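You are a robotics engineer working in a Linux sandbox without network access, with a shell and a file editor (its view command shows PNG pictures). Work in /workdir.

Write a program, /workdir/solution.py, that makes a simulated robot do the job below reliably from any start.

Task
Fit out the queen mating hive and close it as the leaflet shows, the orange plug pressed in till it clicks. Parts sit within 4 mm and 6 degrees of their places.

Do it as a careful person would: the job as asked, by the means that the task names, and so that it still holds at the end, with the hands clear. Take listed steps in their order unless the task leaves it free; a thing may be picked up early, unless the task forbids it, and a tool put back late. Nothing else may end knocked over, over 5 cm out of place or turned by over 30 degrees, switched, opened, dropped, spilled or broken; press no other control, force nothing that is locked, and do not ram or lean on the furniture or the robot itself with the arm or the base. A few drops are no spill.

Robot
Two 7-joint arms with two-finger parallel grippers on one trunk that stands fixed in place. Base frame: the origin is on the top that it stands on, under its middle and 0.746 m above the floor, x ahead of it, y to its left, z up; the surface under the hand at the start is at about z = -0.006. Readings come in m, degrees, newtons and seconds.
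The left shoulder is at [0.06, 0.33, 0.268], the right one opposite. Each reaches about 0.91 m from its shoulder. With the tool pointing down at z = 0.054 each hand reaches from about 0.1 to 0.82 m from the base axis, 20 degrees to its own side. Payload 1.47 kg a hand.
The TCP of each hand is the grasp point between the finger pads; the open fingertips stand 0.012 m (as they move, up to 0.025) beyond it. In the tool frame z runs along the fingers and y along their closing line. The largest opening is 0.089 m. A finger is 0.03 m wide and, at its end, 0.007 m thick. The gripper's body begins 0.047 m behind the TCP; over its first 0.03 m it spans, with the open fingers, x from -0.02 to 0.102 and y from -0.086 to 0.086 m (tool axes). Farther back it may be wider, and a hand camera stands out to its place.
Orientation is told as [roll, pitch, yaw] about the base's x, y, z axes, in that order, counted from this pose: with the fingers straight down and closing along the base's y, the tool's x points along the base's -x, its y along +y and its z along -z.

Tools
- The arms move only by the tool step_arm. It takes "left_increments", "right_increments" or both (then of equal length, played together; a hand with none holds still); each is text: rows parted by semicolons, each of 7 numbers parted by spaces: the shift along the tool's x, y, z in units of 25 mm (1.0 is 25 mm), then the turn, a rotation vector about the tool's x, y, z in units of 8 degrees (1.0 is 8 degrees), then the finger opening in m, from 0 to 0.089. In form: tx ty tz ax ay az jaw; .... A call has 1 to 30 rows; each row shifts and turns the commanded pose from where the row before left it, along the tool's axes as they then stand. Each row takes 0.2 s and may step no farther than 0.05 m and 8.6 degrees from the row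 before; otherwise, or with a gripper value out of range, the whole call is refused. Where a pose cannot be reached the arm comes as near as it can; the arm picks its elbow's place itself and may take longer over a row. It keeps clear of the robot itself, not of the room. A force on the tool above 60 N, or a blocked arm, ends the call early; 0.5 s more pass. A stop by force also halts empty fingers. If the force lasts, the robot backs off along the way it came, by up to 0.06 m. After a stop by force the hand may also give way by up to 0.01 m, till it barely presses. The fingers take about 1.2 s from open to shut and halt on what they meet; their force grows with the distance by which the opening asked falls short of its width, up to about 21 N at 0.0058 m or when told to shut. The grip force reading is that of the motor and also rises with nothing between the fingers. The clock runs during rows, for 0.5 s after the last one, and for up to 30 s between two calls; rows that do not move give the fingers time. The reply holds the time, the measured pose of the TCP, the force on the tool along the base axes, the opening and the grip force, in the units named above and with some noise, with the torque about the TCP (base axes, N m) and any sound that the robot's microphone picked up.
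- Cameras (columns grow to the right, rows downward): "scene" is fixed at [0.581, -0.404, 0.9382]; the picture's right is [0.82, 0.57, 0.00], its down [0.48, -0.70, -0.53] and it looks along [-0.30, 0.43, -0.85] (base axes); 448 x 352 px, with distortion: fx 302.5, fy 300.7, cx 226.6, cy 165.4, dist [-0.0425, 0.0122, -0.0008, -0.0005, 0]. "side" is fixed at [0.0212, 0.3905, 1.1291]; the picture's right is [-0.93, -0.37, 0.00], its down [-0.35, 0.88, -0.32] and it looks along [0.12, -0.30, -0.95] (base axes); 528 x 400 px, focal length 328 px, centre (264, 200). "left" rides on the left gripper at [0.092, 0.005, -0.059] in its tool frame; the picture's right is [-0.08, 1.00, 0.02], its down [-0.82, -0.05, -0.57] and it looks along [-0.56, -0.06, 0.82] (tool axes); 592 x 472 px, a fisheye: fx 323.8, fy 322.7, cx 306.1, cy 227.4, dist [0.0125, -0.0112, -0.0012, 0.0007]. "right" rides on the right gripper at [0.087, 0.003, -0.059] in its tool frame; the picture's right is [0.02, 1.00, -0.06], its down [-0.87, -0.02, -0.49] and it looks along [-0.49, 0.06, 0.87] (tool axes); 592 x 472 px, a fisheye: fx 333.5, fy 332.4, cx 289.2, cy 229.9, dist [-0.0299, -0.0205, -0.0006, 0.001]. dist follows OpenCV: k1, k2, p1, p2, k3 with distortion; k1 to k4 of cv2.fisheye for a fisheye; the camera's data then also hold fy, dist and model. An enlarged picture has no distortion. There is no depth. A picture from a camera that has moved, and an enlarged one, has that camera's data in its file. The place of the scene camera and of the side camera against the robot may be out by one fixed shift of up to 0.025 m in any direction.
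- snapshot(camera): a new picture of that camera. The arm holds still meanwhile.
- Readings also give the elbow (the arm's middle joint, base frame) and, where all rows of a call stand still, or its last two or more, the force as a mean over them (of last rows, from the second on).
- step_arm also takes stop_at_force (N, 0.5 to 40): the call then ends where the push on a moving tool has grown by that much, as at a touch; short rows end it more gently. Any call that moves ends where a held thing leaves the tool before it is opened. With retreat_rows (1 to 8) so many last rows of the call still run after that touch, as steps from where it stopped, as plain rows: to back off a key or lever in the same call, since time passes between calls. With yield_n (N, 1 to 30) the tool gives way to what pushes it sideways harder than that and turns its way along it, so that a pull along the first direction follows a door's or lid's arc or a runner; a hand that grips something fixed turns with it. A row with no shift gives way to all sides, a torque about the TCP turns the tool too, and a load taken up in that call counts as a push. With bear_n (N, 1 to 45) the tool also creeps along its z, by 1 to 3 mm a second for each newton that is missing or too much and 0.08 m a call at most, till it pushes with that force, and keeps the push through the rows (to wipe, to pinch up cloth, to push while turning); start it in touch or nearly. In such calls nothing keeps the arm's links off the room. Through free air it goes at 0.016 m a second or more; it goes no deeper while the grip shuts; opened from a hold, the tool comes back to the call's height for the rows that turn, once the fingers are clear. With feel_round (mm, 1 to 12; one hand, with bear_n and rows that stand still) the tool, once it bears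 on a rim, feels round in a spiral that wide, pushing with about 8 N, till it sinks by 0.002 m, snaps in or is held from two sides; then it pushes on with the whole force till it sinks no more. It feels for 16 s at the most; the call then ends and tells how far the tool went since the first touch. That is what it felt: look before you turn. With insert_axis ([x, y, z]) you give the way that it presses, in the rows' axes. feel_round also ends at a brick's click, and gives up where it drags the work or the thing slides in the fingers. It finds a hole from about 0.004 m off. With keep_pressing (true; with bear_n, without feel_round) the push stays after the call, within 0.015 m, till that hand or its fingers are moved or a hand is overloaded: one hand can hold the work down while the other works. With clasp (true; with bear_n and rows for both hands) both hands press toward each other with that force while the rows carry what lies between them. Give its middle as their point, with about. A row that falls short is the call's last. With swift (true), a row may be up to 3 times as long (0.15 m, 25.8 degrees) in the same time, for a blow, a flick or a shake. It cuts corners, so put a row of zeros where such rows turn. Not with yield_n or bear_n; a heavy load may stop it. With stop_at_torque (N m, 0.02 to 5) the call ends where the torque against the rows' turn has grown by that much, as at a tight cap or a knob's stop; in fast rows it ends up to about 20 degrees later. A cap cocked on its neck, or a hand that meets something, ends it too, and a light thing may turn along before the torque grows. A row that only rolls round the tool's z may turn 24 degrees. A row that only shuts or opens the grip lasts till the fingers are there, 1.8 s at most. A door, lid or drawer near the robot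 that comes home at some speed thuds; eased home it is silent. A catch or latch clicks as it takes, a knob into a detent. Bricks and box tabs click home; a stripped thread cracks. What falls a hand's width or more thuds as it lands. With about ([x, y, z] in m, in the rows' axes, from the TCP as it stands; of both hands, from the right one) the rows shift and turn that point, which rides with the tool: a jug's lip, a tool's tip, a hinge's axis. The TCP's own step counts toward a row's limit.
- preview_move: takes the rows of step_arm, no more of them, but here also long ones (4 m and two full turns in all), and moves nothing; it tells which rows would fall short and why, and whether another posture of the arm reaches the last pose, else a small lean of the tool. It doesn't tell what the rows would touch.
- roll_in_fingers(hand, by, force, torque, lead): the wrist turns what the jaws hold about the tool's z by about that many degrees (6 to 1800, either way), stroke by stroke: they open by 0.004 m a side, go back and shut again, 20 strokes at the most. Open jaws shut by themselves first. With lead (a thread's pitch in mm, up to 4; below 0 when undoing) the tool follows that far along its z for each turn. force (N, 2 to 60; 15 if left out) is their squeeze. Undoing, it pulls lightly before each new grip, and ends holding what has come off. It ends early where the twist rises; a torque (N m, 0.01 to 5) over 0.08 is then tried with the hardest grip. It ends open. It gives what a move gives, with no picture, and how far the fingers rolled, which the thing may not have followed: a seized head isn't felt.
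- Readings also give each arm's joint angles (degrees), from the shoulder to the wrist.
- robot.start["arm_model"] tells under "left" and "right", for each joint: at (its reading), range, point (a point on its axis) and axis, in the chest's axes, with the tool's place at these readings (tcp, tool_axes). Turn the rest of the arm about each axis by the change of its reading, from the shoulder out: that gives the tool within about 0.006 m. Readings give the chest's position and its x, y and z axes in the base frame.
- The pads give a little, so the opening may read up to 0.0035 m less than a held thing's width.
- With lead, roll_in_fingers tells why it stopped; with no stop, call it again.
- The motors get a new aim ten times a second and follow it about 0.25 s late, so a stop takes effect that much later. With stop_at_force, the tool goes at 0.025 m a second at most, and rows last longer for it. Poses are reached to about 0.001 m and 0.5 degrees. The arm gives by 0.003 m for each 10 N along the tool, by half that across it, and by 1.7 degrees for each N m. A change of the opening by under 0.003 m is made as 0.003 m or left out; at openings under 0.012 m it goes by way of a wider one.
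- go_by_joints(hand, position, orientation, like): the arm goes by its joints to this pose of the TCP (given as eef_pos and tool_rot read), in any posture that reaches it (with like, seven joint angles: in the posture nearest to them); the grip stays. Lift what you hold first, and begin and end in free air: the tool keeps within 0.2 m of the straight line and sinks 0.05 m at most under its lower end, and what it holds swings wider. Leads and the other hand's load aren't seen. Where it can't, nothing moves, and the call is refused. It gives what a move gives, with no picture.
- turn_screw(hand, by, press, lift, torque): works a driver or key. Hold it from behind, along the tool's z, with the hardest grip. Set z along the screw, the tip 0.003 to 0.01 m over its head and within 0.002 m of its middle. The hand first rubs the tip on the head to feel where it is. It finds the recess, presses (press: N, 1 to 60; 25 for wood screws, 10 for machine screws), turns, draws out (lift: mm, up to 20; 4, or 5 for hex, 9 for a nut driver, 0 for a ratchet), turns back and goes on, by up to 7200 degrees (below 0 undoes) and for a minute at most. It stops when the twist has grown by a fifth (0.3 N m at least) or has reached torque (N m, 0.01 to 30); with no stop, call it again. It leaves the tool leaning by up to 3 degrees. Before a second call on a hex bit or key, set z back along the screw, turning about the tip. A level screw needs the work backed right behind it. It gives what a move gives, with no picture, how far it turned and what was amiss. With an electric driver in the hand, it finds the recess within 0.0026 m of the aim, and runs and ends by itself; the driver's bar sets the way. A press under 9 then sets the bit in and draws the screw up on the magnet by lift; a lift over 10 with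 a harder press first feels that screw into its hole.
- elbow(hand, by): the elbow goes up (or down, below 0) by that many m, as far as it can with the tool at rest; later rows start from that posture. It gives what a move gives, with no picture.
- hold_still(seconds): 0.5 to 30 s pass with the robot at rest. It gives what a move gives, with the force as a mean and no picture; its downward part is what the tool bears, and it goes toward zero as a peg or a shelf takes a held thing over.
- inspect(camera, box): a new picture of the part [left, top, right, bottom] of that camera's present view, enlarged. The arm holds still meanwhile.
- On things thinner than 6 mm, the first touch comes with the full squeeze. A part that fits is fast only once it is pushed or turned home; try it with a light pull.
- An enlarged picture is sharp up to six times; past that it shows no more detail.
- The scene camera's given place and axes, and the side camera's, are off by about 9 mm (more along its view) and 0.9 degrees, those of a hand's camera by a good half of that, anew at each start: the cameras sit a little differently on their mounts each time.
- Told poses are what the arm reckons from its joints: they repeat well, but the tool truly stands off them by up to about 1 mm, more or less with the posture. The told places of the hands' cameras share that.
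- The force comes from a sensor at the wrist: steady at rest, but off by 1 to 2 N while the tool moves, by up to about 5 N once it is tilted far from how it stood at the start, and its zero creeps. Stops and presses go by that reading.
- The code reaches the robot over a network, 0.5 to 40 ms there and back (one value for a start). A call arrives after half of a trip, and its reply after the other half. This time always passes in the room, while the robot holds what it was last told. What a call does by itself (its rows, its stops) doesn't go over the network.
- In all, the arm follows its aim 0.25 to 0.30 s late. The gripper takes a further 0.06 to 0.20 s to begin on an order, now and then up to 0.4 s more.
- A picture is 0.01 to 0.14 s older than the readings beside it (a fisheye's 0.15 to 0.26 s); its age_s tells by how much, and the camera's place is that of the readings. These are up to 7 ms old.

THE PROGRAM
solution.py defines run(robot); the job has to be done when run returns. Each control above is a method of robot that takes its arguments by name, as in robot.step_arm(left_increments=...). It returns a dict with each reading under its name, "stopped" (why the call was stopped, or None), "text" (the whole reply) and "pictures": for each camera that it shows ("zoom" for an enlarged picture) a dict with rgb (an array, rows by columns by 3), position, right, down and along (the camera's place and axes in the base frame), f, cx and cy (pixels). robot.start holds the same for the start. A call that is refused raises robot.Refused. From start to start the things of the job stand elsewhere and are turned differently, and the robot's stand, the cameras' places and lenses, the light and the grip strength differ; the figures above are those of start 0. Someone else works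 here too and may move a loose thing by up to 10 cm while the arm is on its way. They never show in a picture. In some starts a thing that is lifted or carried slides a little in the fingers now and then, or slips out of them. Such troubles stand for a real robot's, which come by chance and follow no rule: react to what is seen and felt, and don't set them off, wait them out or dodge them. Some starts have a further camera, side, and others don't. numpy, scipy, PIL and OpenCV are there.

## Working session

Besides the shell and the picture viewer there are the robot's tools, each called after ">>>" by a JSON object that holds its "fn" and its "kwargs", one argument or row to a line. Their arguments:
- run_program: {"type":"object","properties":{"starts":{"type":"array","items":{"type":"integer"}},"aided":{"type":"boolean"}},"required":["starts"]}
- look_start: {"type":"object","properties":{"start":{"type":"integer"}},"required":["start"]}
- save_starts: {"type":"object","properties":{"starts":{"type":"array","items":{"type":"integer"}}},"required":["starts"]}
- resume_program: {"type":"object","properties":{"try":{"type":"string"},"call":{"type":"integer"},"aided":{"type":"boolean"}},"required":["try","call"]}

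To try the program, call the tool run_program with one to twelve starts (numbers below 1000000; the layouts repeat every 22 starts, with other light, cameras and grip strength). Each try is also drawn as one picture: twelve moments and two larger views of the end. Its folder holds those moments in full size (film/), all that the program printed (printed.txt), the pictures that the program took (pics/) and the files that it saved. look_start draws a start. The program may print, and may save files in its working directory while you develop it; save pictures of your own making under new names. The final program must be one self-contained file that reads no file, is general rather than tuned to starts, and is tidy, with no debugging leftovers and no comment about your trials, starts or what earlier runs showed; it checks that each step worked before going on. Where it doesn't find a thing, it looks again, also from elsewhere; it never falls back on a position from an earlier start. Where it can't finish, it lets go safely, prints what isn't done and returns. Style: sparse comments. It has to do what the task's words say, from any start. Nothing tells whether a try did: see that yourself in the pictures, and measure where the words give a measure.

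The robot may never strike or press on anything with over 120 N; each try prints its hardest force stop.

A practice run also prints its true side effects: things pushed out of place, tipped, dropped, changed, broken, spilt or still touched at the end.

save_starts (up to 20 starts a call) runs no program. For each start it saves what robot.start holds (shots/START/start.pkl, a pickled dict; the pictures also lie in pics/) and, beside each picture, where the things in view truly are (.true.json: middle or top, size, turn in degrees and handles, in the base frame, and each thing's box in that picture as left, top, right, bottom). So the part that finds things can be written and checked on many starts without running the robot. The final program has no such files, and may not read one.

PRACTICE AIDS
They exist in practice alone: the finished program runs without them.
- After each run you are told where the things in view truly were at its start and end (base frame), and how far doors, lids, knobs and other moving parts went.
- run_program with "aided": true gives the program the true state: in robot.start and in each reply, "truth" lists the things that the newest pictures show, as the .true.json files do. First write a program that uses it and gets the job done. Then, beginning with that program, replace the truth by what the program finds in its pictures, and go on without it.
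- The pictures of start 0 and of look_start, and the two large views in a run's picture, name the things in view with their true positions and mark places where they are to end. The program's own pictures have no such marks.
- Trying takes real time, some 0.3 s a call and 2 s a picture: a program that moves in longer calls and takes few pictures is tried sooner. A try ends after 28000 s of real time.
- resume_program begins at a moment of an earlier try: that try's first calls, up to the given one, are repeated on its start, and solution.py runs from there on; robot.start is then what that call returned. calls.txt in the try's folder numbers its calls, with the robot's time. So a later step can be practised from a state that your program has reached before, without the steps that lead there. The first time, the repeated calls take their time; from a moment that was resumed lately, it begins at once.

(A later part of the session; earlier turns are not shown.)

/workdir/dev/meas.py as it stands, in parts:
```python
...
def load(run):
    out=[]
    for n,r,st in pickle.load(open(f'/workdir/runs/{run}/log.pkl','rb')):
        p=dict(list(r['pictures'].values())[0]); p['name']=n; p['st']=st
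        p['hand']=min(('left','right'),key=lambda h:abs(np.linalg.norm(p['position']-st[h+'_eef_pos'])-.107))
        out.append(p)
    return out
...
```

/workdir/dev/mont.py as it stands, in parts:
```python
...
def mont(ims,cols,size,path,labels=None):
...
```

```bash
cd /workdir; cat dev/meas.py; cat dev/cal0.py; cat dev/truth.py dev/mont.py; cat solution.py | tail -80
```

```text
import pickle,cv2,numpy as np
from scipy.spatial.transform import Rotation as Rot
from scipy.optimize import least_squares
from explib import proj
from mont import mont
np.set_printoptions(precision=2,suppress=True,linewidth=200)
OFF=0.5
def load(run):
    out=[]
    for n,r,st in pickle.load(open(f'/workdir/runs/{run}/log.pkl','rb')):
        p=dict(list(r['pictures'].values())[0]); p['name']=n; p['st']=st
        p['hand']=min(('left','right'),key=lambda h:abs(np.linalg.norm(p['position']-st[h+'_eef_pos'])-.107))
        out.append(p)
    return out
def fixed(p,d):
    A=np.stack([p['right'],p['down'],p['along']],1); q=dict(p)
    q['position']=p['position']+A@d[:3]/1000; A=A@Rot.from_rotvec(np.radians(d[3:])).as_matrix()
    q['right'],q['down'],q['along']=A.T; q['cx']=p['cx']-OFF; q['cy']=p['cy']-OFF; return q
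def feat(p):
    if 'F' not in p: p['F']=cv2.GaussianBlur(np.log(p['rgb'].astype(np.float32)+25),(0,0),0.8)
    return p['F']
def find(p,c,P,T,rng,blue=False):
    u=proj(c,P); t=proj(c,P+T*1e-4)-u; t/=np.linalg.norm(t,axis=1)[:,None]; n=t[:,::-1]*[1,-1]
    k=np.arange(-rng-1,rng+1.01,0.5); F=feat(p)
    S=sum(cv2.remap(F,(u[:,None]+n[:,None]*k[:,None]+a*t[:,None]).astype(np.float32),None,cv2.INTER_LINEAR) for a in(-2,0,2))/3
    g=S[:,2:]-S[:,:-2]; g=np.linalg.norm(g+2*(g-g.mean(2,keepdims=True)),axis=2) if not blue else np.abs(g[...,2]-g[...,0])
    i=np.clip(g.argmax(1),1,g.shape[1]-2); r=np.arange(len(g)); a,b,cc=g[r,i-1],g[r,i],g[r,i+1]
    d=k[1:-1][i]+0.5*np.clip((a-cc)/(2*(a-2*b+cc)-1e-9),-1,1)
    ok=(b>0.02)&(u>rng+3).all(1)&(u<np.array(F.shape[1::-1])-rng-3).all(1)&(b>=a)&(b>=cc)
    return u+n*d[:,None],n,ok
def ortho(c,T,s,z,ext,res=4):
    xs=np.arange(ext[0],ext[1],1/res);ys=np.arange(ext[2],ext[3],1/res)
    X,Y=np.meshgrid(xs,ys);P=np.stack([X.ravel(),Y.ravel(),0*X.ravel()+z],1)*s/1000@T[:3,:3].T+T[:3,3]
    return cv2.remap(c['rgb'],proj(c,P).reshape(len(ys),len(xs),2).astype(np.float32),None,cv2.INTER_CUBIC)
def pose(x,y,z,yaw):
    T=np.eye(4);T[:3,:3]=Rot.from_euler('z',yaw,degrees=True).as_matrix();T[:3,3]=np.array([x,y,z])/1000;return T
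def seg(a,b,n=12):
    a,b=np.array(a,float),np.array(b,float); f=np.linspace(.08,.92,n)[:,None]
    return np.hstack([a+(b-a)*f,np.tile((b-a)/np.linalg.norm(b-a),(n,1))])
def rect(x0,x1,y0,y1,z,n=12): return np.vstack([seg((x0,y0,z),(x1,y0,z),n),seg((x1,y0,z),(x1,y1,z),n),seg((x1,y1,z),(x0,y1,z),n),seg((x0,y1,z),(x0,y0,z),n)])
def grid(im,ext,res=4,step=10):
    im=im.copy()
    for x in range(int(np.ceil(ext[0]/step))*step,int(ext[1]),step):
        u=int((x-ext[0])*res); cv2.line(im,(u,0),(u,8),(255,255,0),1); cv2.line(im,(u,im.shape[0]-8),(u,im.shape[0]),(255,255,0),1)
        if x%20==0: cv2.putText(im,str(x),(u-10,22),0,0.4,(255,255,0),1)
    for y in range(int(np.ceil(ext[2]/step))*step,int(ext[3]),step):
        v=int((y-ext[2])*res); cv2.line(im,(0,v),(8,v),(255,255,0),1)
        if y%20==0: cv2.putText(im,str(y),(10,v+4),0,0.4,(255,255,0),1)
    return im
def inside(B,P):
    return ((P[:,None]>B[None,:,0:6:2])&(P[:,None]<B[None,:,1:6:2])).all(2)
def samples(B,step=4):
    out=[]
    for i,b in enumerate(B):
        for a in range(3):
            n=max(2,int((b[2*a+1]-b[2*a])/step))
            for s1 in(0,1):
                for s2 in(0,1):
                    f=np.zeros((n,3));f[:,a]=(np.arange(n)+.5)/n;f[:,(a+1)%3]=s1;f[:,(a+2)%3]=s2
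                    out.append(np.hstack([np.full((n,1),i),np.full((n,1),a),f]))
    S=np.vstack(out);P=spts(B,S);I=np.eye(3);a=S[:,1].astype(int)
    m=np.stack([(inside(B,P+.3*(u*I[(a+1)%3]+v*I[(a+2)%3]))*B[:,6]).max(1) for u,v in((1,1),(1,-1),(-1,-1),(-1,1))],1)
    flat=((m[:,0]==m[:,1])&(m[:,2]==m[:,3]))|((m[:,0]==m[:,3])&(m[:,1]==m[:,2]))
    return S[~flat&(m==0).any(1)]
def spts(B,S):
    b=B[S[:,0].astype(int)];return b[:,0:6:2]+(b[:,1:6:2]-b[:,0:6:2])*S[:,2:]
def hidden(B,TU,eye,P):
    d=P-eye;d[np.abs(d)<1e-9]=1e-9;h=np.zeros(len(P),bool)
    if len(B):
        t0=(B[None,:,0:6:2]+.15-eye)/d[:,None];t1=(B[None,:,1:6:2]-.15-eye)/d[:,None]
        lo=np.minimum(t0,t1).max(2);hi=np.maximum(t0,t1).min(2);h|=((lo<hi)&(lo<1)&(hi>0)).any(1)
    for x,y,pr in TU:
        for (r0,z0),(r1,z1) in zip(pr[:-1],pr[1:]):
            r=min(r0,r1)-.2
            if abs(z1-z0)<.5 or r<=0: continue
            e=eye[:2]-[x,y];a=(d[:,:2]**2).sum(1);b=d[:,:2]@e;D=b*b-a*(e@e-r*r);q=np.sqrt(np.maximum(D,0))
            ta,tb=(z0+.15-eye[2])/d[:,2],(z1-.15-eye[2])/d[:,2]
            lo=np.maximum((-b-q)/a,np.minimum(ta,tb));hi=np.minimum((-b+q)/a,np.maximum(ta,tb));h|=(D>0)&(lo<hi)&(lo<1)
    return h
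def tpts(TU,eye):
    out=[np.zeros((0,7))];ph=np.linspace(0,2*np.pi,32,endpoint=False)
    for x,y,pr in TU:
        pr=np.array(pr,float);e=eye-[x,y,0];dd=np.hypot(e[0],e[1]);pc=np.arctan2(e[1],e[0])
        N=np.diff(pr,axis=0)[:,::-1]*[1,-1];N/=np.linalg.norm(N,axis=1)[:,None]
        for k in range(1,len(pr)-1):
            r,z=pr[k];fa=[n[0]*(dd*np.cos(ph-pc)-r)+n[1]*(e[2]-z)>0 for n in N[k-1:k+1]]
            ok=(fa[0]!=fa[1])|((N[k-1]@N[k]<.3)&fa[0])
            out.append(np.stack([x+r*np.cos(ph),y+r*np.sin(ph),z+0*ph,-np.sin(ph),np.cos(ph),0*ph,ok],1))
        for k,n in enumerate(N):
            if abs(n[0])<.2: continue
            c=(pr[k,0]-n[1]*(e[2]-pr[k,1])/n[0])/dd
            for sg in(1,-1):
                a=pc+sg*np.arccos(np.clip(c,-1,1));E=seg(*[(x+r*np.cos(a),y+r*np.sin(a),z) for r,z in pr[k:k+2]],n=6 if n[0]>.9 else 1)
                out.append(np.hstack([E,np.full((len(E),1),abs(c)<1 and n[0]>0)]))
    return np.vstack(out)
def shapefit(V,cal,build,dims,fixed_dims,P0,s,rngs=(6,4,3,2,1.5,1,1,.8),pv=(0.7,0.1),pfree=(1,1,0,0,0,1),pw=0.3):
    names=list(dims);nd=len(names);nv=len(V)
    x=np.concatenate([[dims[n] for n in names],np.zeros(6),np.zeros(6*nv)]);x0=x.copy()
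    def parts(x):
        B,TU=build(**dict(zip(names,x[:nd])),**fixed_dims);B=np.array([list(b)+[1]*(7-len(b)) for b in B],float).reshape(-1,7)
        T=P0.copy();T[:3,3]+=x[nd:nd+3]/1000;T[:3,:3]=Rot.from_rotvec(np.radians(x[nd+3:nd+6])).as_matrix()@T[:3,:3]
        return B,TU,T
    def cam(i,x): return fixed(V[i],cal[V[i]['hand']]+x[nd+6+6*i:nd+12+6*i])
    def pts(B,TU,T,S,c):
        eye=(c['position']-T[:3,3])@T[:3,:3]*1000/s;E=tpts(TU,eye)
        if len(B): E=np.vstack([np.hstack([spts(B,S),np.eye(3)[S[:,1].astype(int)],np.ones((len(S),1))]),E])
        return eye,E,E[:,:3]*s/1000@T[:3,:3].T+T[:3,3]
    for rng in rngs:
        B,TU,T=parts(x);S=samples(B) if len(B) else None;M=[]
        for i,p in enumerate(V):
            c=cam(i,x);eye,E,W=pts(B,TU,T,S,c);k=np.median((W-c['position'])@c['along'])*1000/p['f']
            u,n,ok=find(p,c,W,E[:,3:6]@T[:3,:3].T,max(2,int(rng/k)))
            vis=(E[:,6]>0)&~hidden(B,TU,eye,E[:,:3]);M.append((u,n,ok&vis,k,vis))
        def res(x,only=None):
            B,TU,T=parts(x);o=[]
            for i,(u,n,ok,k,_) in enumerate(M):
                if only is not None and i!=only: o.append(base[i]);continue
                c=cam(i,x);o.append(((proj(c,pts(B,TU,T,S,c)[2][ok])-u[ok])*n[ok]).sum(1)*k)
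            return o
        base=res(x);r=np.concatenate(base)
        J=np.stack([(np.concatenate(res(x+1e-2*np.eye(len(x))[j],None if j<nd+6 else (j-nd-6)//6))-r)/1e-2 for j in range(len(x))],1)
        pr=np.concatenate([np.full(nd,pw*rng**2),[1e-4 if f else 1e5 for f in pfree],np.tile(np.repeat(1/np.array(pv)**2,3),nv)*rng**2]);d=0*x
        for it in range(8):
            w=1/(1+((r+J@d)/(rng*.25))**2)**2
            d=-np.linalg.solve(J.T@(J*w[:,None])+np.diag(pr),J.T@(w*r)+pr*(x-x0))
        x=x+d
    B,TU,T=parts(x)
    print({n:round(float(v),2) for n,v in zip(names,x)},'pose',T[:3,3]*1000,Rot.from_matrix(T[:3,:3]).as_euler('xyz',degrees=True),'res',np.median(np.abs(r))*1.5)
    print('view corr rms',x[nd+6:].reshape(-1,6).std(0),'mean',x[nd+6:].reshape(-1,6).mean(0))
    ims=[]
    for i,p in enumerate(V):
        c=cam(i,x);im=cv2.resize(p['rgb'],None,fx=2,fy=2,interpolation=cv2.INTER_CUBIC)
        for q in proj(c,pts(B,TU,T,S,c)[2][M[i][4]]): cv2.circle(im,tuple(np.round(np.clip(q,-1e4,1e4)*2+.5).astype(int).tolist()),2,(255,0,255),-1)
        ims.append(im)
    return ims,[cam(i,x) for i in range(nv)],T
def sym(b):  return [b,(-b[1],-b[0],*b[2:])]
def symy(b): return [b,(b[0],b[1],-b[3],-b[2],*b[4:])]
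x=pickle.load(open('/workdir/dev/cal0.pkl','rb'));CAL={'right':x[8:14],'left':x[14:20]}
import meas
from meas import *
V=[p for p in load('006_start0')+load('005_start0')[33:41] if p['name'].startswith('box')]
for off in (0,0.5):
  meas.OFF=off
  x=np.array([349,34,-175,120,122,76,115,68]+[0.]*12)
  def model(x):
    E=np.vstack([rect(-x[4],x[4],-x[5],x[5],0,30),rect(-x[6],x[6],-x[7],x[7],0,30)]);T=pose(x[0],x[1],x[3],x[2])
    return E[:,:3]/1000@T[:3,:3].T+T[:3,3],E[:,3:]@T[:3,:3].T
  cam=lambda p,x:fixed(p,x[8:14] if p['hand']=='right' else x[14:20])
  for rng in (20,12,8,5,3,2,2):
    P,T=model(x);M=[]
    for p in V:
        c=cam(p,x);u,n,ok=find(p,c,P,T,max(2,int(rng*p['f']/600)),blue=True)
        out=np.cross(T,[0,0,1])*np.repeat([1,-1],120)[:,None]
        ok&=((c['position']-P)*out).sum(1)<0
        M.append((u,n,ok))
    def res(x):
        P,T=model(x); return [((proj(cam(p,x),P)-u)*n).sum(1)[ok]*250/p['f'] for p,(u,n,ok) in zip(V,M)]
    if rng<=5:
        M=[find(p,cam(p,x),P,T,max(2,int(rng*p['f']/600))) for p in V]
    x=least_squares(lambda x:np.concatenate(res(x)+[x[8:]*np.tile([.02]*3+[.2]*3,2),(x[4:6]-x[6:8]-7.5)*.3]),x,loss='cauchy',f_scale=rng*.1).x
  print(off,x,'\n',np.array([np.median(np.abs(r))*1.5 for r in res(x)]))
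pickle.dump(x,open('cal0.pkl','wb'))
import json,glob,pickle,os
def things(s):
    out={}
    for f in sorted(glob.glob(f'/workdir/shots/{s}/pics/*.true.json')):
        for t in json.load(open(f))['things']:
            out[(t['name'],tuple(t['centre']))]=t
    return [out[k] for k in sorted(out)]
def start(s): return pickle.load(open(f'/workdir/shots/{s}/start.pkl','rb'))
import cv2,numpy as np
def mont(ims,cols,size,path,labels=None):
    t=[]
    for i,im in enumerate(ims):
        k=size/max(im.shape[:2]); im=cv2.resize(np.ascontiguousarray(im[:,:,::-1]),None,fx=k,fy=k,interpolation=cv2.INTER_AREA if k<1 else cv2.INTER_CUBIC)
        if labels: cv2.putText(im,str(labels[i]),(5,18),0,0.55,(0,255,255),2)
        t.append(im)
    H=max(i.shape[0] for i in t);W=max(i.shape[1] for i in t)
    t=[np.pad(i,((0,H-i.shape[0]),(0,W-i.shape[1]),(0,0))) for i in t]
    while len(t)%cols: t.append(t[0]*0)
    cv2.imwrite(path,np.vstack([np.hstack(t[i:i+cols]) for i in range(0,len(t),cols)]))
SH={'left':np.array([0.06,0.33,0.268]),'right':np.array([0.06,-0.33,0.268])}
SG={'left':np.array([-1,1,-1,1,-1,1,-1]),'right':np.ones(7)}
def ik(h,p,R,m=3):
    q7=np.radians(np.arange(-174,174.1,0.5))
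    R6=R@np.diag([-1.,-1,1])@rz(-q7); W=p-SH[h]-R6@HA
    c=((W**2).sum(1)-UP@UP-FO@FO)/(2*np.linalg.norm(UP)*np.linalg.norm(FO))
    out=[]
    with np.errstate(invalid='ignore'):
        q4=np.arccos(c)+np.arctan2(UP[0],UP[2])-np.arctan2(FO[0],FO[2])
        v=ry(-q4)@UP+FO; w=np.einsum('nji,nj->ni',R6,W)
        for sg in (1,-1):
            q6=-np.arctan2(w[:,0],w[:,2])+sg*np.arccos(v[:,2]/np.hypot(w[:,0],w[:,2]))
            q5=np.arctan2(0*q6,v[:,0])-np.arctan2(w[:,1],np.cos(q6)*w[:,0]+np.sin(q6)*w[:,2])
            R3=R6@ry(-q6)@rz(-q5)@ry(-q4)
            for s2 in(1,-1):
                out.append(np.stack([np.arctan2(s2*R3[:,1,2],s2*R3[:,0,2]),s2*np.arccos(R3[:,2,2]),np.arctan2(s2*R3[:,2,1],-s2*R3[:,2,0]),q4,q5,q6,q7],1))
    Q=np.degrees(np.vstack(out)); Q=(Q+178.5)%360-178.5
    Q=Q[((Q>LIM[:,0]+m)&(Q<LIM[:,1]-m)).all(1)]
    return Q*SG[h]
def best(h,p,R):
    Q=ik(h,np.array(p),R)
    if not len(Q): return None
    return Q[np.argmin(Q[:,2]**2+0.3*Q[:,4]**2)]
def go(x,h,p,R,q=None):
    q=best(h,p,R) if q is None else q
    if q is None: print('  no ik',np.round(p,3)); return False
    t=x.st['clock']
    try: r=x.upd(x.r.go_by_joints(hand=h,position=[float(v) for v in p],orientation=[float(v) for v in R2rpy(R)],like=[float(v) for v in q]))
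    except x.r.Refused as e: print('  refused',np.round(p,3),np.round(q),e); return False
    pp,RR=x.pose(h)
    print('  go',h,np.round(p,3),np.round(q),'dq',np.abs(q-r[h+'_joint angles']).max().round(1),'e',np.round((pp-p)*1000,1),np.round(np.degrees(Rot.from_matrix(RR.T@R).magnitude()),1),'t',round(r['clock']-t,1),r['stopped'],extra(r))
    return True
def extra(r): return [l for l in r['text'].split('\n') if not l.startswith(('left_','right_','chest','clock')) and 'joints allow' not in l]
def view(x,h,name,P,yaw,pitch,dist,rad,snap=False):
    c,A=mount(x.r,h); R=toolR(yaw,pitch); P=np.array(P,float)
    d=A[:,2]-0.2*A[:,1]; d/=np.linalg.norm(d)
    p=P-R@d*dist-R@c
    print(name,yaw,pitch,end='')
    if not go(x,h,p,R): return
    q,Rq=x.pose(h)
    cam=dict(x.r.start['pictures'][h]); W=Rq@A
    cam.update(position=q+Rq@c,right=W[:,0],down=W[:,1],along=W[:,2])
    if snap: x.snap(name+':'+h,h)
    u,v=proj(cam,P)[0]; w=rad/np.linalg.norm(P-cam['position'])*cam['f']
    try: x.zoom(name+':'+h,h,[max(0,u-w),max(0,v-w),min(591,u+w),min(471,v+w)])
    except x.r.Refused as e: print('refused',e)
def run(robot):
    np.set_printoptions(suppress=True,linewidth=200)
    x=X(robot); x.yaw={}
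    def raw(h,rows,**kw):
        p=x.pose(h)[0]; r=x.upd(robot.step_arm(**{h+'_increments':rows},**kw))
        print('raw',rows[:40],kw,np.round((x.pose(h)[0]-p)*1000,1),r[h+'_tool_rot'],r[h+'_contact_force'],r[h+'_wrist_torque'],r[h+'_finger_gap'],r[h+'_grip_force'],r['clock'],r['stopped'],extra(r))
    go(x,'left',[0.25,0.55,0.35],toolR(180))
    go(x,'right',[0.30,-0.1,0.30],toolR(180))
    for rows in ['0 0 0 0 0 0 0.089']*2+['0.01 0 0 0 0 0 0.089']*4+['-0.01 0 0 0 0 0 0.089']*4+['0 0.02 0 0 0 0 0.089']*2+['0 -0.02 0 0 0 0 0.089']*3+['0 0 0.02 0 0 0 0.089']*2+['0 0 -0.02 0 0 0 0.089']*2+['0 0 0 0 0 0.03 0.089']*3+['0 0 0 0 0 -0.03 0.089']*3+['0 0 1 0 0 0 0.089','0 0 0 0 0 0 0.089','0 0 -1 0 0 0 0.089','0 0 0 0 0 0 0.089']: raw('right',rows)
    raw('right','0 0 1 0 0 0 0.089',stop_at_force=2)
    x.snap('open','right')
    raw('right','0 0 0 0 0 0 0.02'); x.jaw['right']=0.02
    x.snap('g20','right')
    def sideviews(name,yaws,dz,rad):
        for yaw in yaws:
            go(x,'right',[0.30,-0.1,0.30],toolR(yaw))
            view(x,'left',name,[0.30,-0.1,0.30+dz],270,-60,0.36,rad)
    sideviews('grip',(180,270,225),0.06,0.11)
    sideviews('grip',(270,),0.01,0.06)
    for name,P,w in (('frame',[0.417,-0.265],0.02),('excl',[0.443,-0.173],0.01)):
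        x.move('right',jaw=w+0.016)
        go(x,'right',P+[0.22],toolR(164)); x.snap(name+'above','right')
        x.move('right',P+[0.15],toolR(164)); x.snap(name+'near','right')
        x.move('right',P+[0.106+0.008],toolR(164),stop_at_force=5)
        raw('right','0 0 0 0 0 0 0'); x.jaw['right']=0; raw('right','0 0 0 0 0 0 0')
        x.snap(name+'gripped','right')
        x.move('right',P+[0.25],toolR(164)); raw('right','0 0 0 0 0 0 0;0 0 0 0 0 0 0;0 0 0 0 0 0 0')
        x.snap(name+'held','right'); x.zoom(name+'held','right',[100,0,500,400])
        sideviews(name,(180,225,270),-0.045,0.075)
        go(x,'right',P+[0.25],toolR(164))
        r=x.move('right',P+[0.106],toolR(164),stop_at_force=4); print(r['text'])
        raw('right','0 0 0 0 0 0 0');raw('right','0 0 0 0 0 0 %.3f'%(w+0.016));x.jaw['right']=w+0.016
        x.move('right',P+[0.2],toolR(164))
    x.save()
```

```bash
cd /workdir; cat dev/m_parts.py; cat dev/m_box.py; cat runs/007_start0/printed.txt | tail -60 | cut -c1-330
```

```text
from meas import *
A=load('005_start0');Bv=load('006_start0');s=1.0167
sel=lambda L,n:[p for p in L if p['name'].startswith(n) and 'model' not in p]
out=[]
def feeder(X,Y,xi,yi,d,dz,H):
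    return [(-X,X,-Y,Y,0,3)]+sym((xi,X,-Y,Y,3,H))+symy((-xi,xi,yi,Y,3,H))+[(-xi,xi,-d,d,3,dz)],[]
ims,C,T=shapefit(sel(Bv,'feeder'),CAL,feeder,dict(X=25.5,Y=55,xi=23,yi=52.5,d=4,dz=103),dict(H=103),pose(21,-202,-6,87),s,pfree=(1,1,1,0,0,1),rngs=(2,1.5,1,1,.8,.6));out+=ims[2:3]
def flo(X,h,r,H): return [(-X,X,-X,X,0,h)],[(0,0,[(r,h),(r,H),(0,H)])]
ims,C,T=shapefit(sel(Bv,'float')+A[27:28],CAL,flo,dict(X=20,h=8,r=6),dict(H=96),pose(234,-270,-6,162),s,pfree=(1,1,1,0,0,1),rngs=(2,1.5,1,1,.8,.6));out+=ims[1:2]
knob=lambda x,y,h,r,k0,H:(x,y,[(6,h),(6,k0),(r-2,k0),(r,k0+2),(r,H-2),(r-.6,H-.6),(r-2,H),(0,H)])
def lid(X,Y,h,r,k0,H,kx,ky): return [(-X,X,-Y,Y,0,h)],[knob(kx,ky,h,r,k0,H)]
ims,C,T=shapefit(sel(A,'narrow'),CAL,lid,dict(X=34,Y=65.5,h=6,r=9,k0=14,H=30,kx=0,ky=0),{},pose(301,321,-6,116),s,pfree=(1,1,1,0,0,1),rngs=(3,2,1.5,1,1,.8,.6));out+=ims[0:1]
def crown(X,Y,h,r,k0,H,k1,k2,hx,hr): return [(-X,X,-Y,Y,0,h)],[knob(k1,0,h,r,k0,H),knob(k2,0,h,r,k0,H),(hx,0,[(hr,h-.1),(hr,h+.01),(0,h+.01)])]
for sg in(1,-1):
    ims,C,T=shapefit(A[56:58],CAL,crown,dict(r=9,k0=14,H=30,k1=-44*sg,k2=40*sg,hx=-2*sg,hr=6),dict(X=75.5,Y=65.5,h=6),pose(204,497,-6,151),s,pfree=(1,1,1,0,0,1),rngs=(4,3,3,2,2,1.5,1,1,.8,.6),pw=.02);out+=ims[0:1]
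def roof(X,Y,x2,y2,h,hx,hy,H): return [(-x2,x2,-y2,y2,0,h-2),(-X,X,-Y,Y,h-2,h,2),(-hx,hx,-hy,hy,h,H,3)],[]
ims,C,T=shapefit(sel(A,'hive roof'),CAL,roof,dict(x2=129.5,y2=84.5,h=62,hx=45,hy=9,H=82),dict(X=130.5,Y=85.5),pose(518,447,-6,-120),s,pfree=(1,1,0,0,0,1),rngs=(6,5,4,3,2,1.5,1,1,.8,.6),pw=.02);out+=ims[2:3]
def plug(r,h0,rn,n0,rc,c0,rt,H): return [],[(0,0,[(0,0),(rt,0),(rc,c0),(rc,n0),(rn,n0),(rn,h0),(r-1.5,h0),(r,h0+1.5),(r,H-1.5),(r-1.5,H),(0,H)])]
T0=np.eye(4);a=np.radians(103);t=np.radians(75);ax=np.array([np.cos(a)*np.sin(t),np.sin(a)*np.sin(t),np.cos(t)]);T0[:3,:3]=Rot.align_vectors([ax],[[0,0,1]])[0].as_matrix();T0[:3,3]=np.array([.394,.194,.003])-ax*.0229
ims,C,T=shapefit(sel(A,'orange'),CAL,plug,dict(r=11,h0=27,rn=6,n0=19,rc=4.5,c0=6,rt=2),dict(H=45),T0,s,pfree=(1,1,1,1,1,1),rngs=(3,2,2,1.5,1,1,.8,.6,.4,.3),pw=1);out+=ims[1:3]
def block(X,H,hr): return [(-X,X,-X,X,0,H)],[(0,0,[(hr,H-.1),(hr,H+.01),(0,H+.01)])]
ims,C,T=shapefit(sel(A,'plug b'),CAL,block,dict(X=20,hr=7),dict(H=36),pose(285,185,-6,-98),s,pfree=(1,1,1,0,0,1),rngs=(3,2,1.5,1,1,.8,.6));out+=ims[:1]
mont(out,3,560,'../view/c.jpg')
from meas import *
V=[p for p in load('006_start0') if p['name'].startswith('box') and 'model' not in p]
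def build(X,Y,xi,yi,cx,cy,fl,le,sp,ew,b0,b1,bz,hy,h0,h1,a0,a1,p,c0,c1,e0,e1,f0,f1,H,HX,BY):
    B=[(-X,X,-Y,Y,0,fl)]+sym((xi,X,-Y,Y,fl,H,2))+symy((-xi,xi,yi,Y,fl,H,2))+sym((cx,xi,-yi,yi,fl,ew))+symy((-cx,cx,cy,yi,fl,le))+sym((X,HX,-hy,hy,h0,h1,2))+[(b0,b1,BY,-Y,0,bz)]
    for u,v in [(a0,a1),(c0-p,c1-p),(c0,c1),(c0+p,c1+p),(e0,e1),(f0,f1)]: B+=symy((u,v,cy,yi,le,sp))
    return B,[]
dims=dict(X=119.2,Y=74,xi=112.3,yi=67,cx=103.3,cy=58,fl=11.5,le=108,sp=118,ew=118,b0=-61,b1=-1,bz=9,hy=60,h0=86,h1=96,a0=-103,a1=-98,p=34.2,c0=-41.2,c1=-29.5,e0=27,e1=33.4,f0=47,f1=103.3,BY=-103)
ims,C,T=shapefit(V,CAL,build,dims,dict(H=124,HX=130.5),pose(349.1,30.6,-6,-174.3),1.0167,rngs=(3,3,2,2,1.5,1.5,1,1,.8,.8),pfree=(1,1,1,0,0,1))
mont([ims[i] for i in(1,9,10,11)],2,850,'../view/c.jpg')
pickle.dump((C,T),open('/tmp/boxfit.pkl','wb'))
STOPPED stopped in row 4 (right hand): the force on the tool changed by as much as was asked; the commanded pose now lies on the row's line, as far along as the tool got
clock: 74.2
left_eef_pos: [0.3109, 0.1603, 0.3479]
left_tool_rot: [0.1, -59.9, -90.2]
left_contact_force: [-0.2, 0.4, -0.1]
left_wrist_torque: [-0.05, 0.0, 0.03]
left_finger_gap: 0.0889
left_grip_force: 0.0
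left_joint angles: [4.4, -45.8, -9.7, 151.7, 53.6, 82.4, 75.7]
left_elbow: [-0.1133, 0.3521, 0.509]
right_eef_pos: [0.4176, -0.2636, 0.1129]
right_tool_rot: [-0.5, -0.1, 164.1]
right_contact_force: [-0.2, 0.3, -0.4]
right_wrist_torque: [-0.03, -0.04, 0.0]
right_finger_gap: 0.0203
right_grip_force: 20.7
right_joint angles: [10.6, -9.6, -0.3, 148.3, 0.6, 41.2, 25.7]
right_elbow: [0.0631, -0.3301, 0.566]
right joints allow a turn about the tool's z of: [150.0, -210.0]
chest position: [0.0, 0.0, 0.268]
chest axes: [[1.0, 0.0, 0.0], [0.0, 1.0, 0.0], [0.0, 0.0, 1.0]]
stopped in row 4 (right hand): the force on the tool changed by as much as was asked; the commanded pose now lies on the row's line, as far along as the tool got
raw 0 0 0 0 0 0 0 {} [-0.2  0.   0.6] [-0.5, 0.0, 164.1] [0.1, 0.3, -0.4] [-0.04, 0.0, 0.0] 0.0203 21.0 75.0 None []
raw 0 0 0 0 0 0 0.036 {} [0. 0. 0.] [-0.5, 0.0, 164.1] [-0.1, 0.2, 0.0] [-0.02, -0.01, 0.0] 0.0356 0.1 76.2 None []
  go right [ 0.443 -0.173  0.22 ] [ 24. -10.  -1. 129.  -0.  61.  38.] dq 1.4 e [-0.1 -1.4  0.1] 0.2 t 1.7 None []
raw 0 0 0 0 0 0 0 {} [-0.1  0.6 -0.1] [-0.3, 0.0, 164.1] [0.4, 0.7, 0.1] [-0.01, -0.05, 0.18] 0.0104 21.6 85.4 None []
raw 0 0 0 0 0 0 0 {} [ 0.  -0.1  0. ] [-0.3, 0.0, 164.2] [0.4, 0.8, 0.2] [0.02, -0.02, 0.24] 0.0104 20.8 86.1 None []
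STOPPED stopped in row 4 (right hand): the held thing left the tool; the commanded pose is now the measured one
raw 0 0 0 0 0 0 0;0 0 0 0 0 0 0;0 0 0 0 0 0  {} [ 0.   0.  -0.1] [0.2, -0.4, 163.7] [-0.2, 0.4, 0.1] [-0.06, -0.03, 0.0] 0.0 17.6 88.9 None []
  go right [ 0.3 -0.1  0.3] [ 44. -29.  -0. 132.  -0.  77.  44.] dq 2.0 e [-0.5  0.3 -0.1] 0.1 t 1.4 None []
excl 270 -60  go left [0.311 0.16  0.348] [  4. -46.  -9. 152.  54.  83.  76.] dq 0.6 e [-0.   0.3 -0. ] 0.2 t 0.8 None []
  go right [ 0.3 -0.1  0.3] [ 44. -29.  -0. 132.  -0.  77.  -1.] dq 1.1 e [-0.1 -0.1 -0.5] 0.2 t 1.6 None []
excl 270 -60  go left [0.311 0.16  0.348] [  4. -46.  -9. 152.  54.  83.  76.] dq 0.6 e [ 0.1  0.3 -0. ] 0.2 t 0.8 None []
  go right [ 0.3 -0.1  0.3] [ 44. -29.  -0. 132.  -0.  77. -46.] dq 0.8 e [ 0.  -0.3 -0.7] 0.1 t 1.7 None []
excl 270 -60  go left [0.311 0.16  0.348] [  4. -46.  -9. 152.  54.  83.  76.] dq 0.6 e [ 0.1  0.3 -0. ] 0.2 t 0.8 None []
  go right [ 0.443 -0.173  0.25 ] [ 24. -11.  -1. 125.  -0.  66.  38.] dq 1.2 e [ 0.2  0.2 -0.5] 0.4 t 2.4 None []
STOPPED stopped in row 3 (right hand): the force on the tool changed by as much as was asked; the commanded pose now lies on the row's line, as far along as the tool got
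clock: 102.5
left_eef_pos: [0.3109, 0.1604, 0.3479]
left_tool_rot: [0.1, -59.9, -90.2]
left_contact_force: [0.0, 0.3, 0.0]
left_wrist_torque: [-0.03, 0.0, 0.01]
left_finger_gap: 0.0889
left_grip_force: 0.0
left_joint angles: [4.4, -45.8, -9.7, 151.7, 53.6, 82.4, 75.7]
left_elbow: [-0.1133, 0.3521, 0.509]
right_eef_pos: [0.4433, -0.1733, 0.1715]
right_tool_rot: [-0.2, -0.1, 163.9]
right_contact_force: [-1.4, -0.5, 1.4]
right_wrist_torque: [0.06, -0.16, 0.01]
right_finger_gap: 0.0
right_grip_force: 17.0
right_joint angles: [21.9, -6.5, 0.2, 133.9, 0.3, 52.5, 38.1]
right_elbow: [0.078, -0.3232, 0.565]
right joints allow a turn about the tool's z of: [140.0, -210.0]
chest position: [0.0, 0.0, 0.268]
chest axes: [[1.0, 0.0, 0.0], [0.0, 1.0, 0.0], [0.0, 0.0, 1.0]]
stopped in row 3 (right hand): the force on the tool changed by as much as was asked; the commanded pose now lies on the row's line, as far along as the tool got
raw 0 0 0 0 0 0 0 {} [0. 0. 0.] [-0.1, -0.1, 163.9] [-1.4, -0.7, 1.3] [0.06, -0.16, 0.01] 0.0 17.1 103.3 None []
raw 0 0 0 0 0 0 0.026 {} [ 1.5 -2.2  1.3] [-0.3, 0.2, 163.6] [0.8, -5.4, 2.8] [0.26, -0.09, -0.08] 0.0247 0.1 104.7 None []
```

```bash
cd /workdir/dev; python -c "
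from meas import *
V=load('006_start0')[18:24]
mont([p['rgb'] for p in V],3,592,'../view/a.jpg',[p['name'] for p in V])
V=load('007_start0')
mont([p['rgb'] for p in V[2:14]],4,480,'../view/b.jpg',[p['name'] for p in V[2:14]])
"
```

```text
(no output)
```

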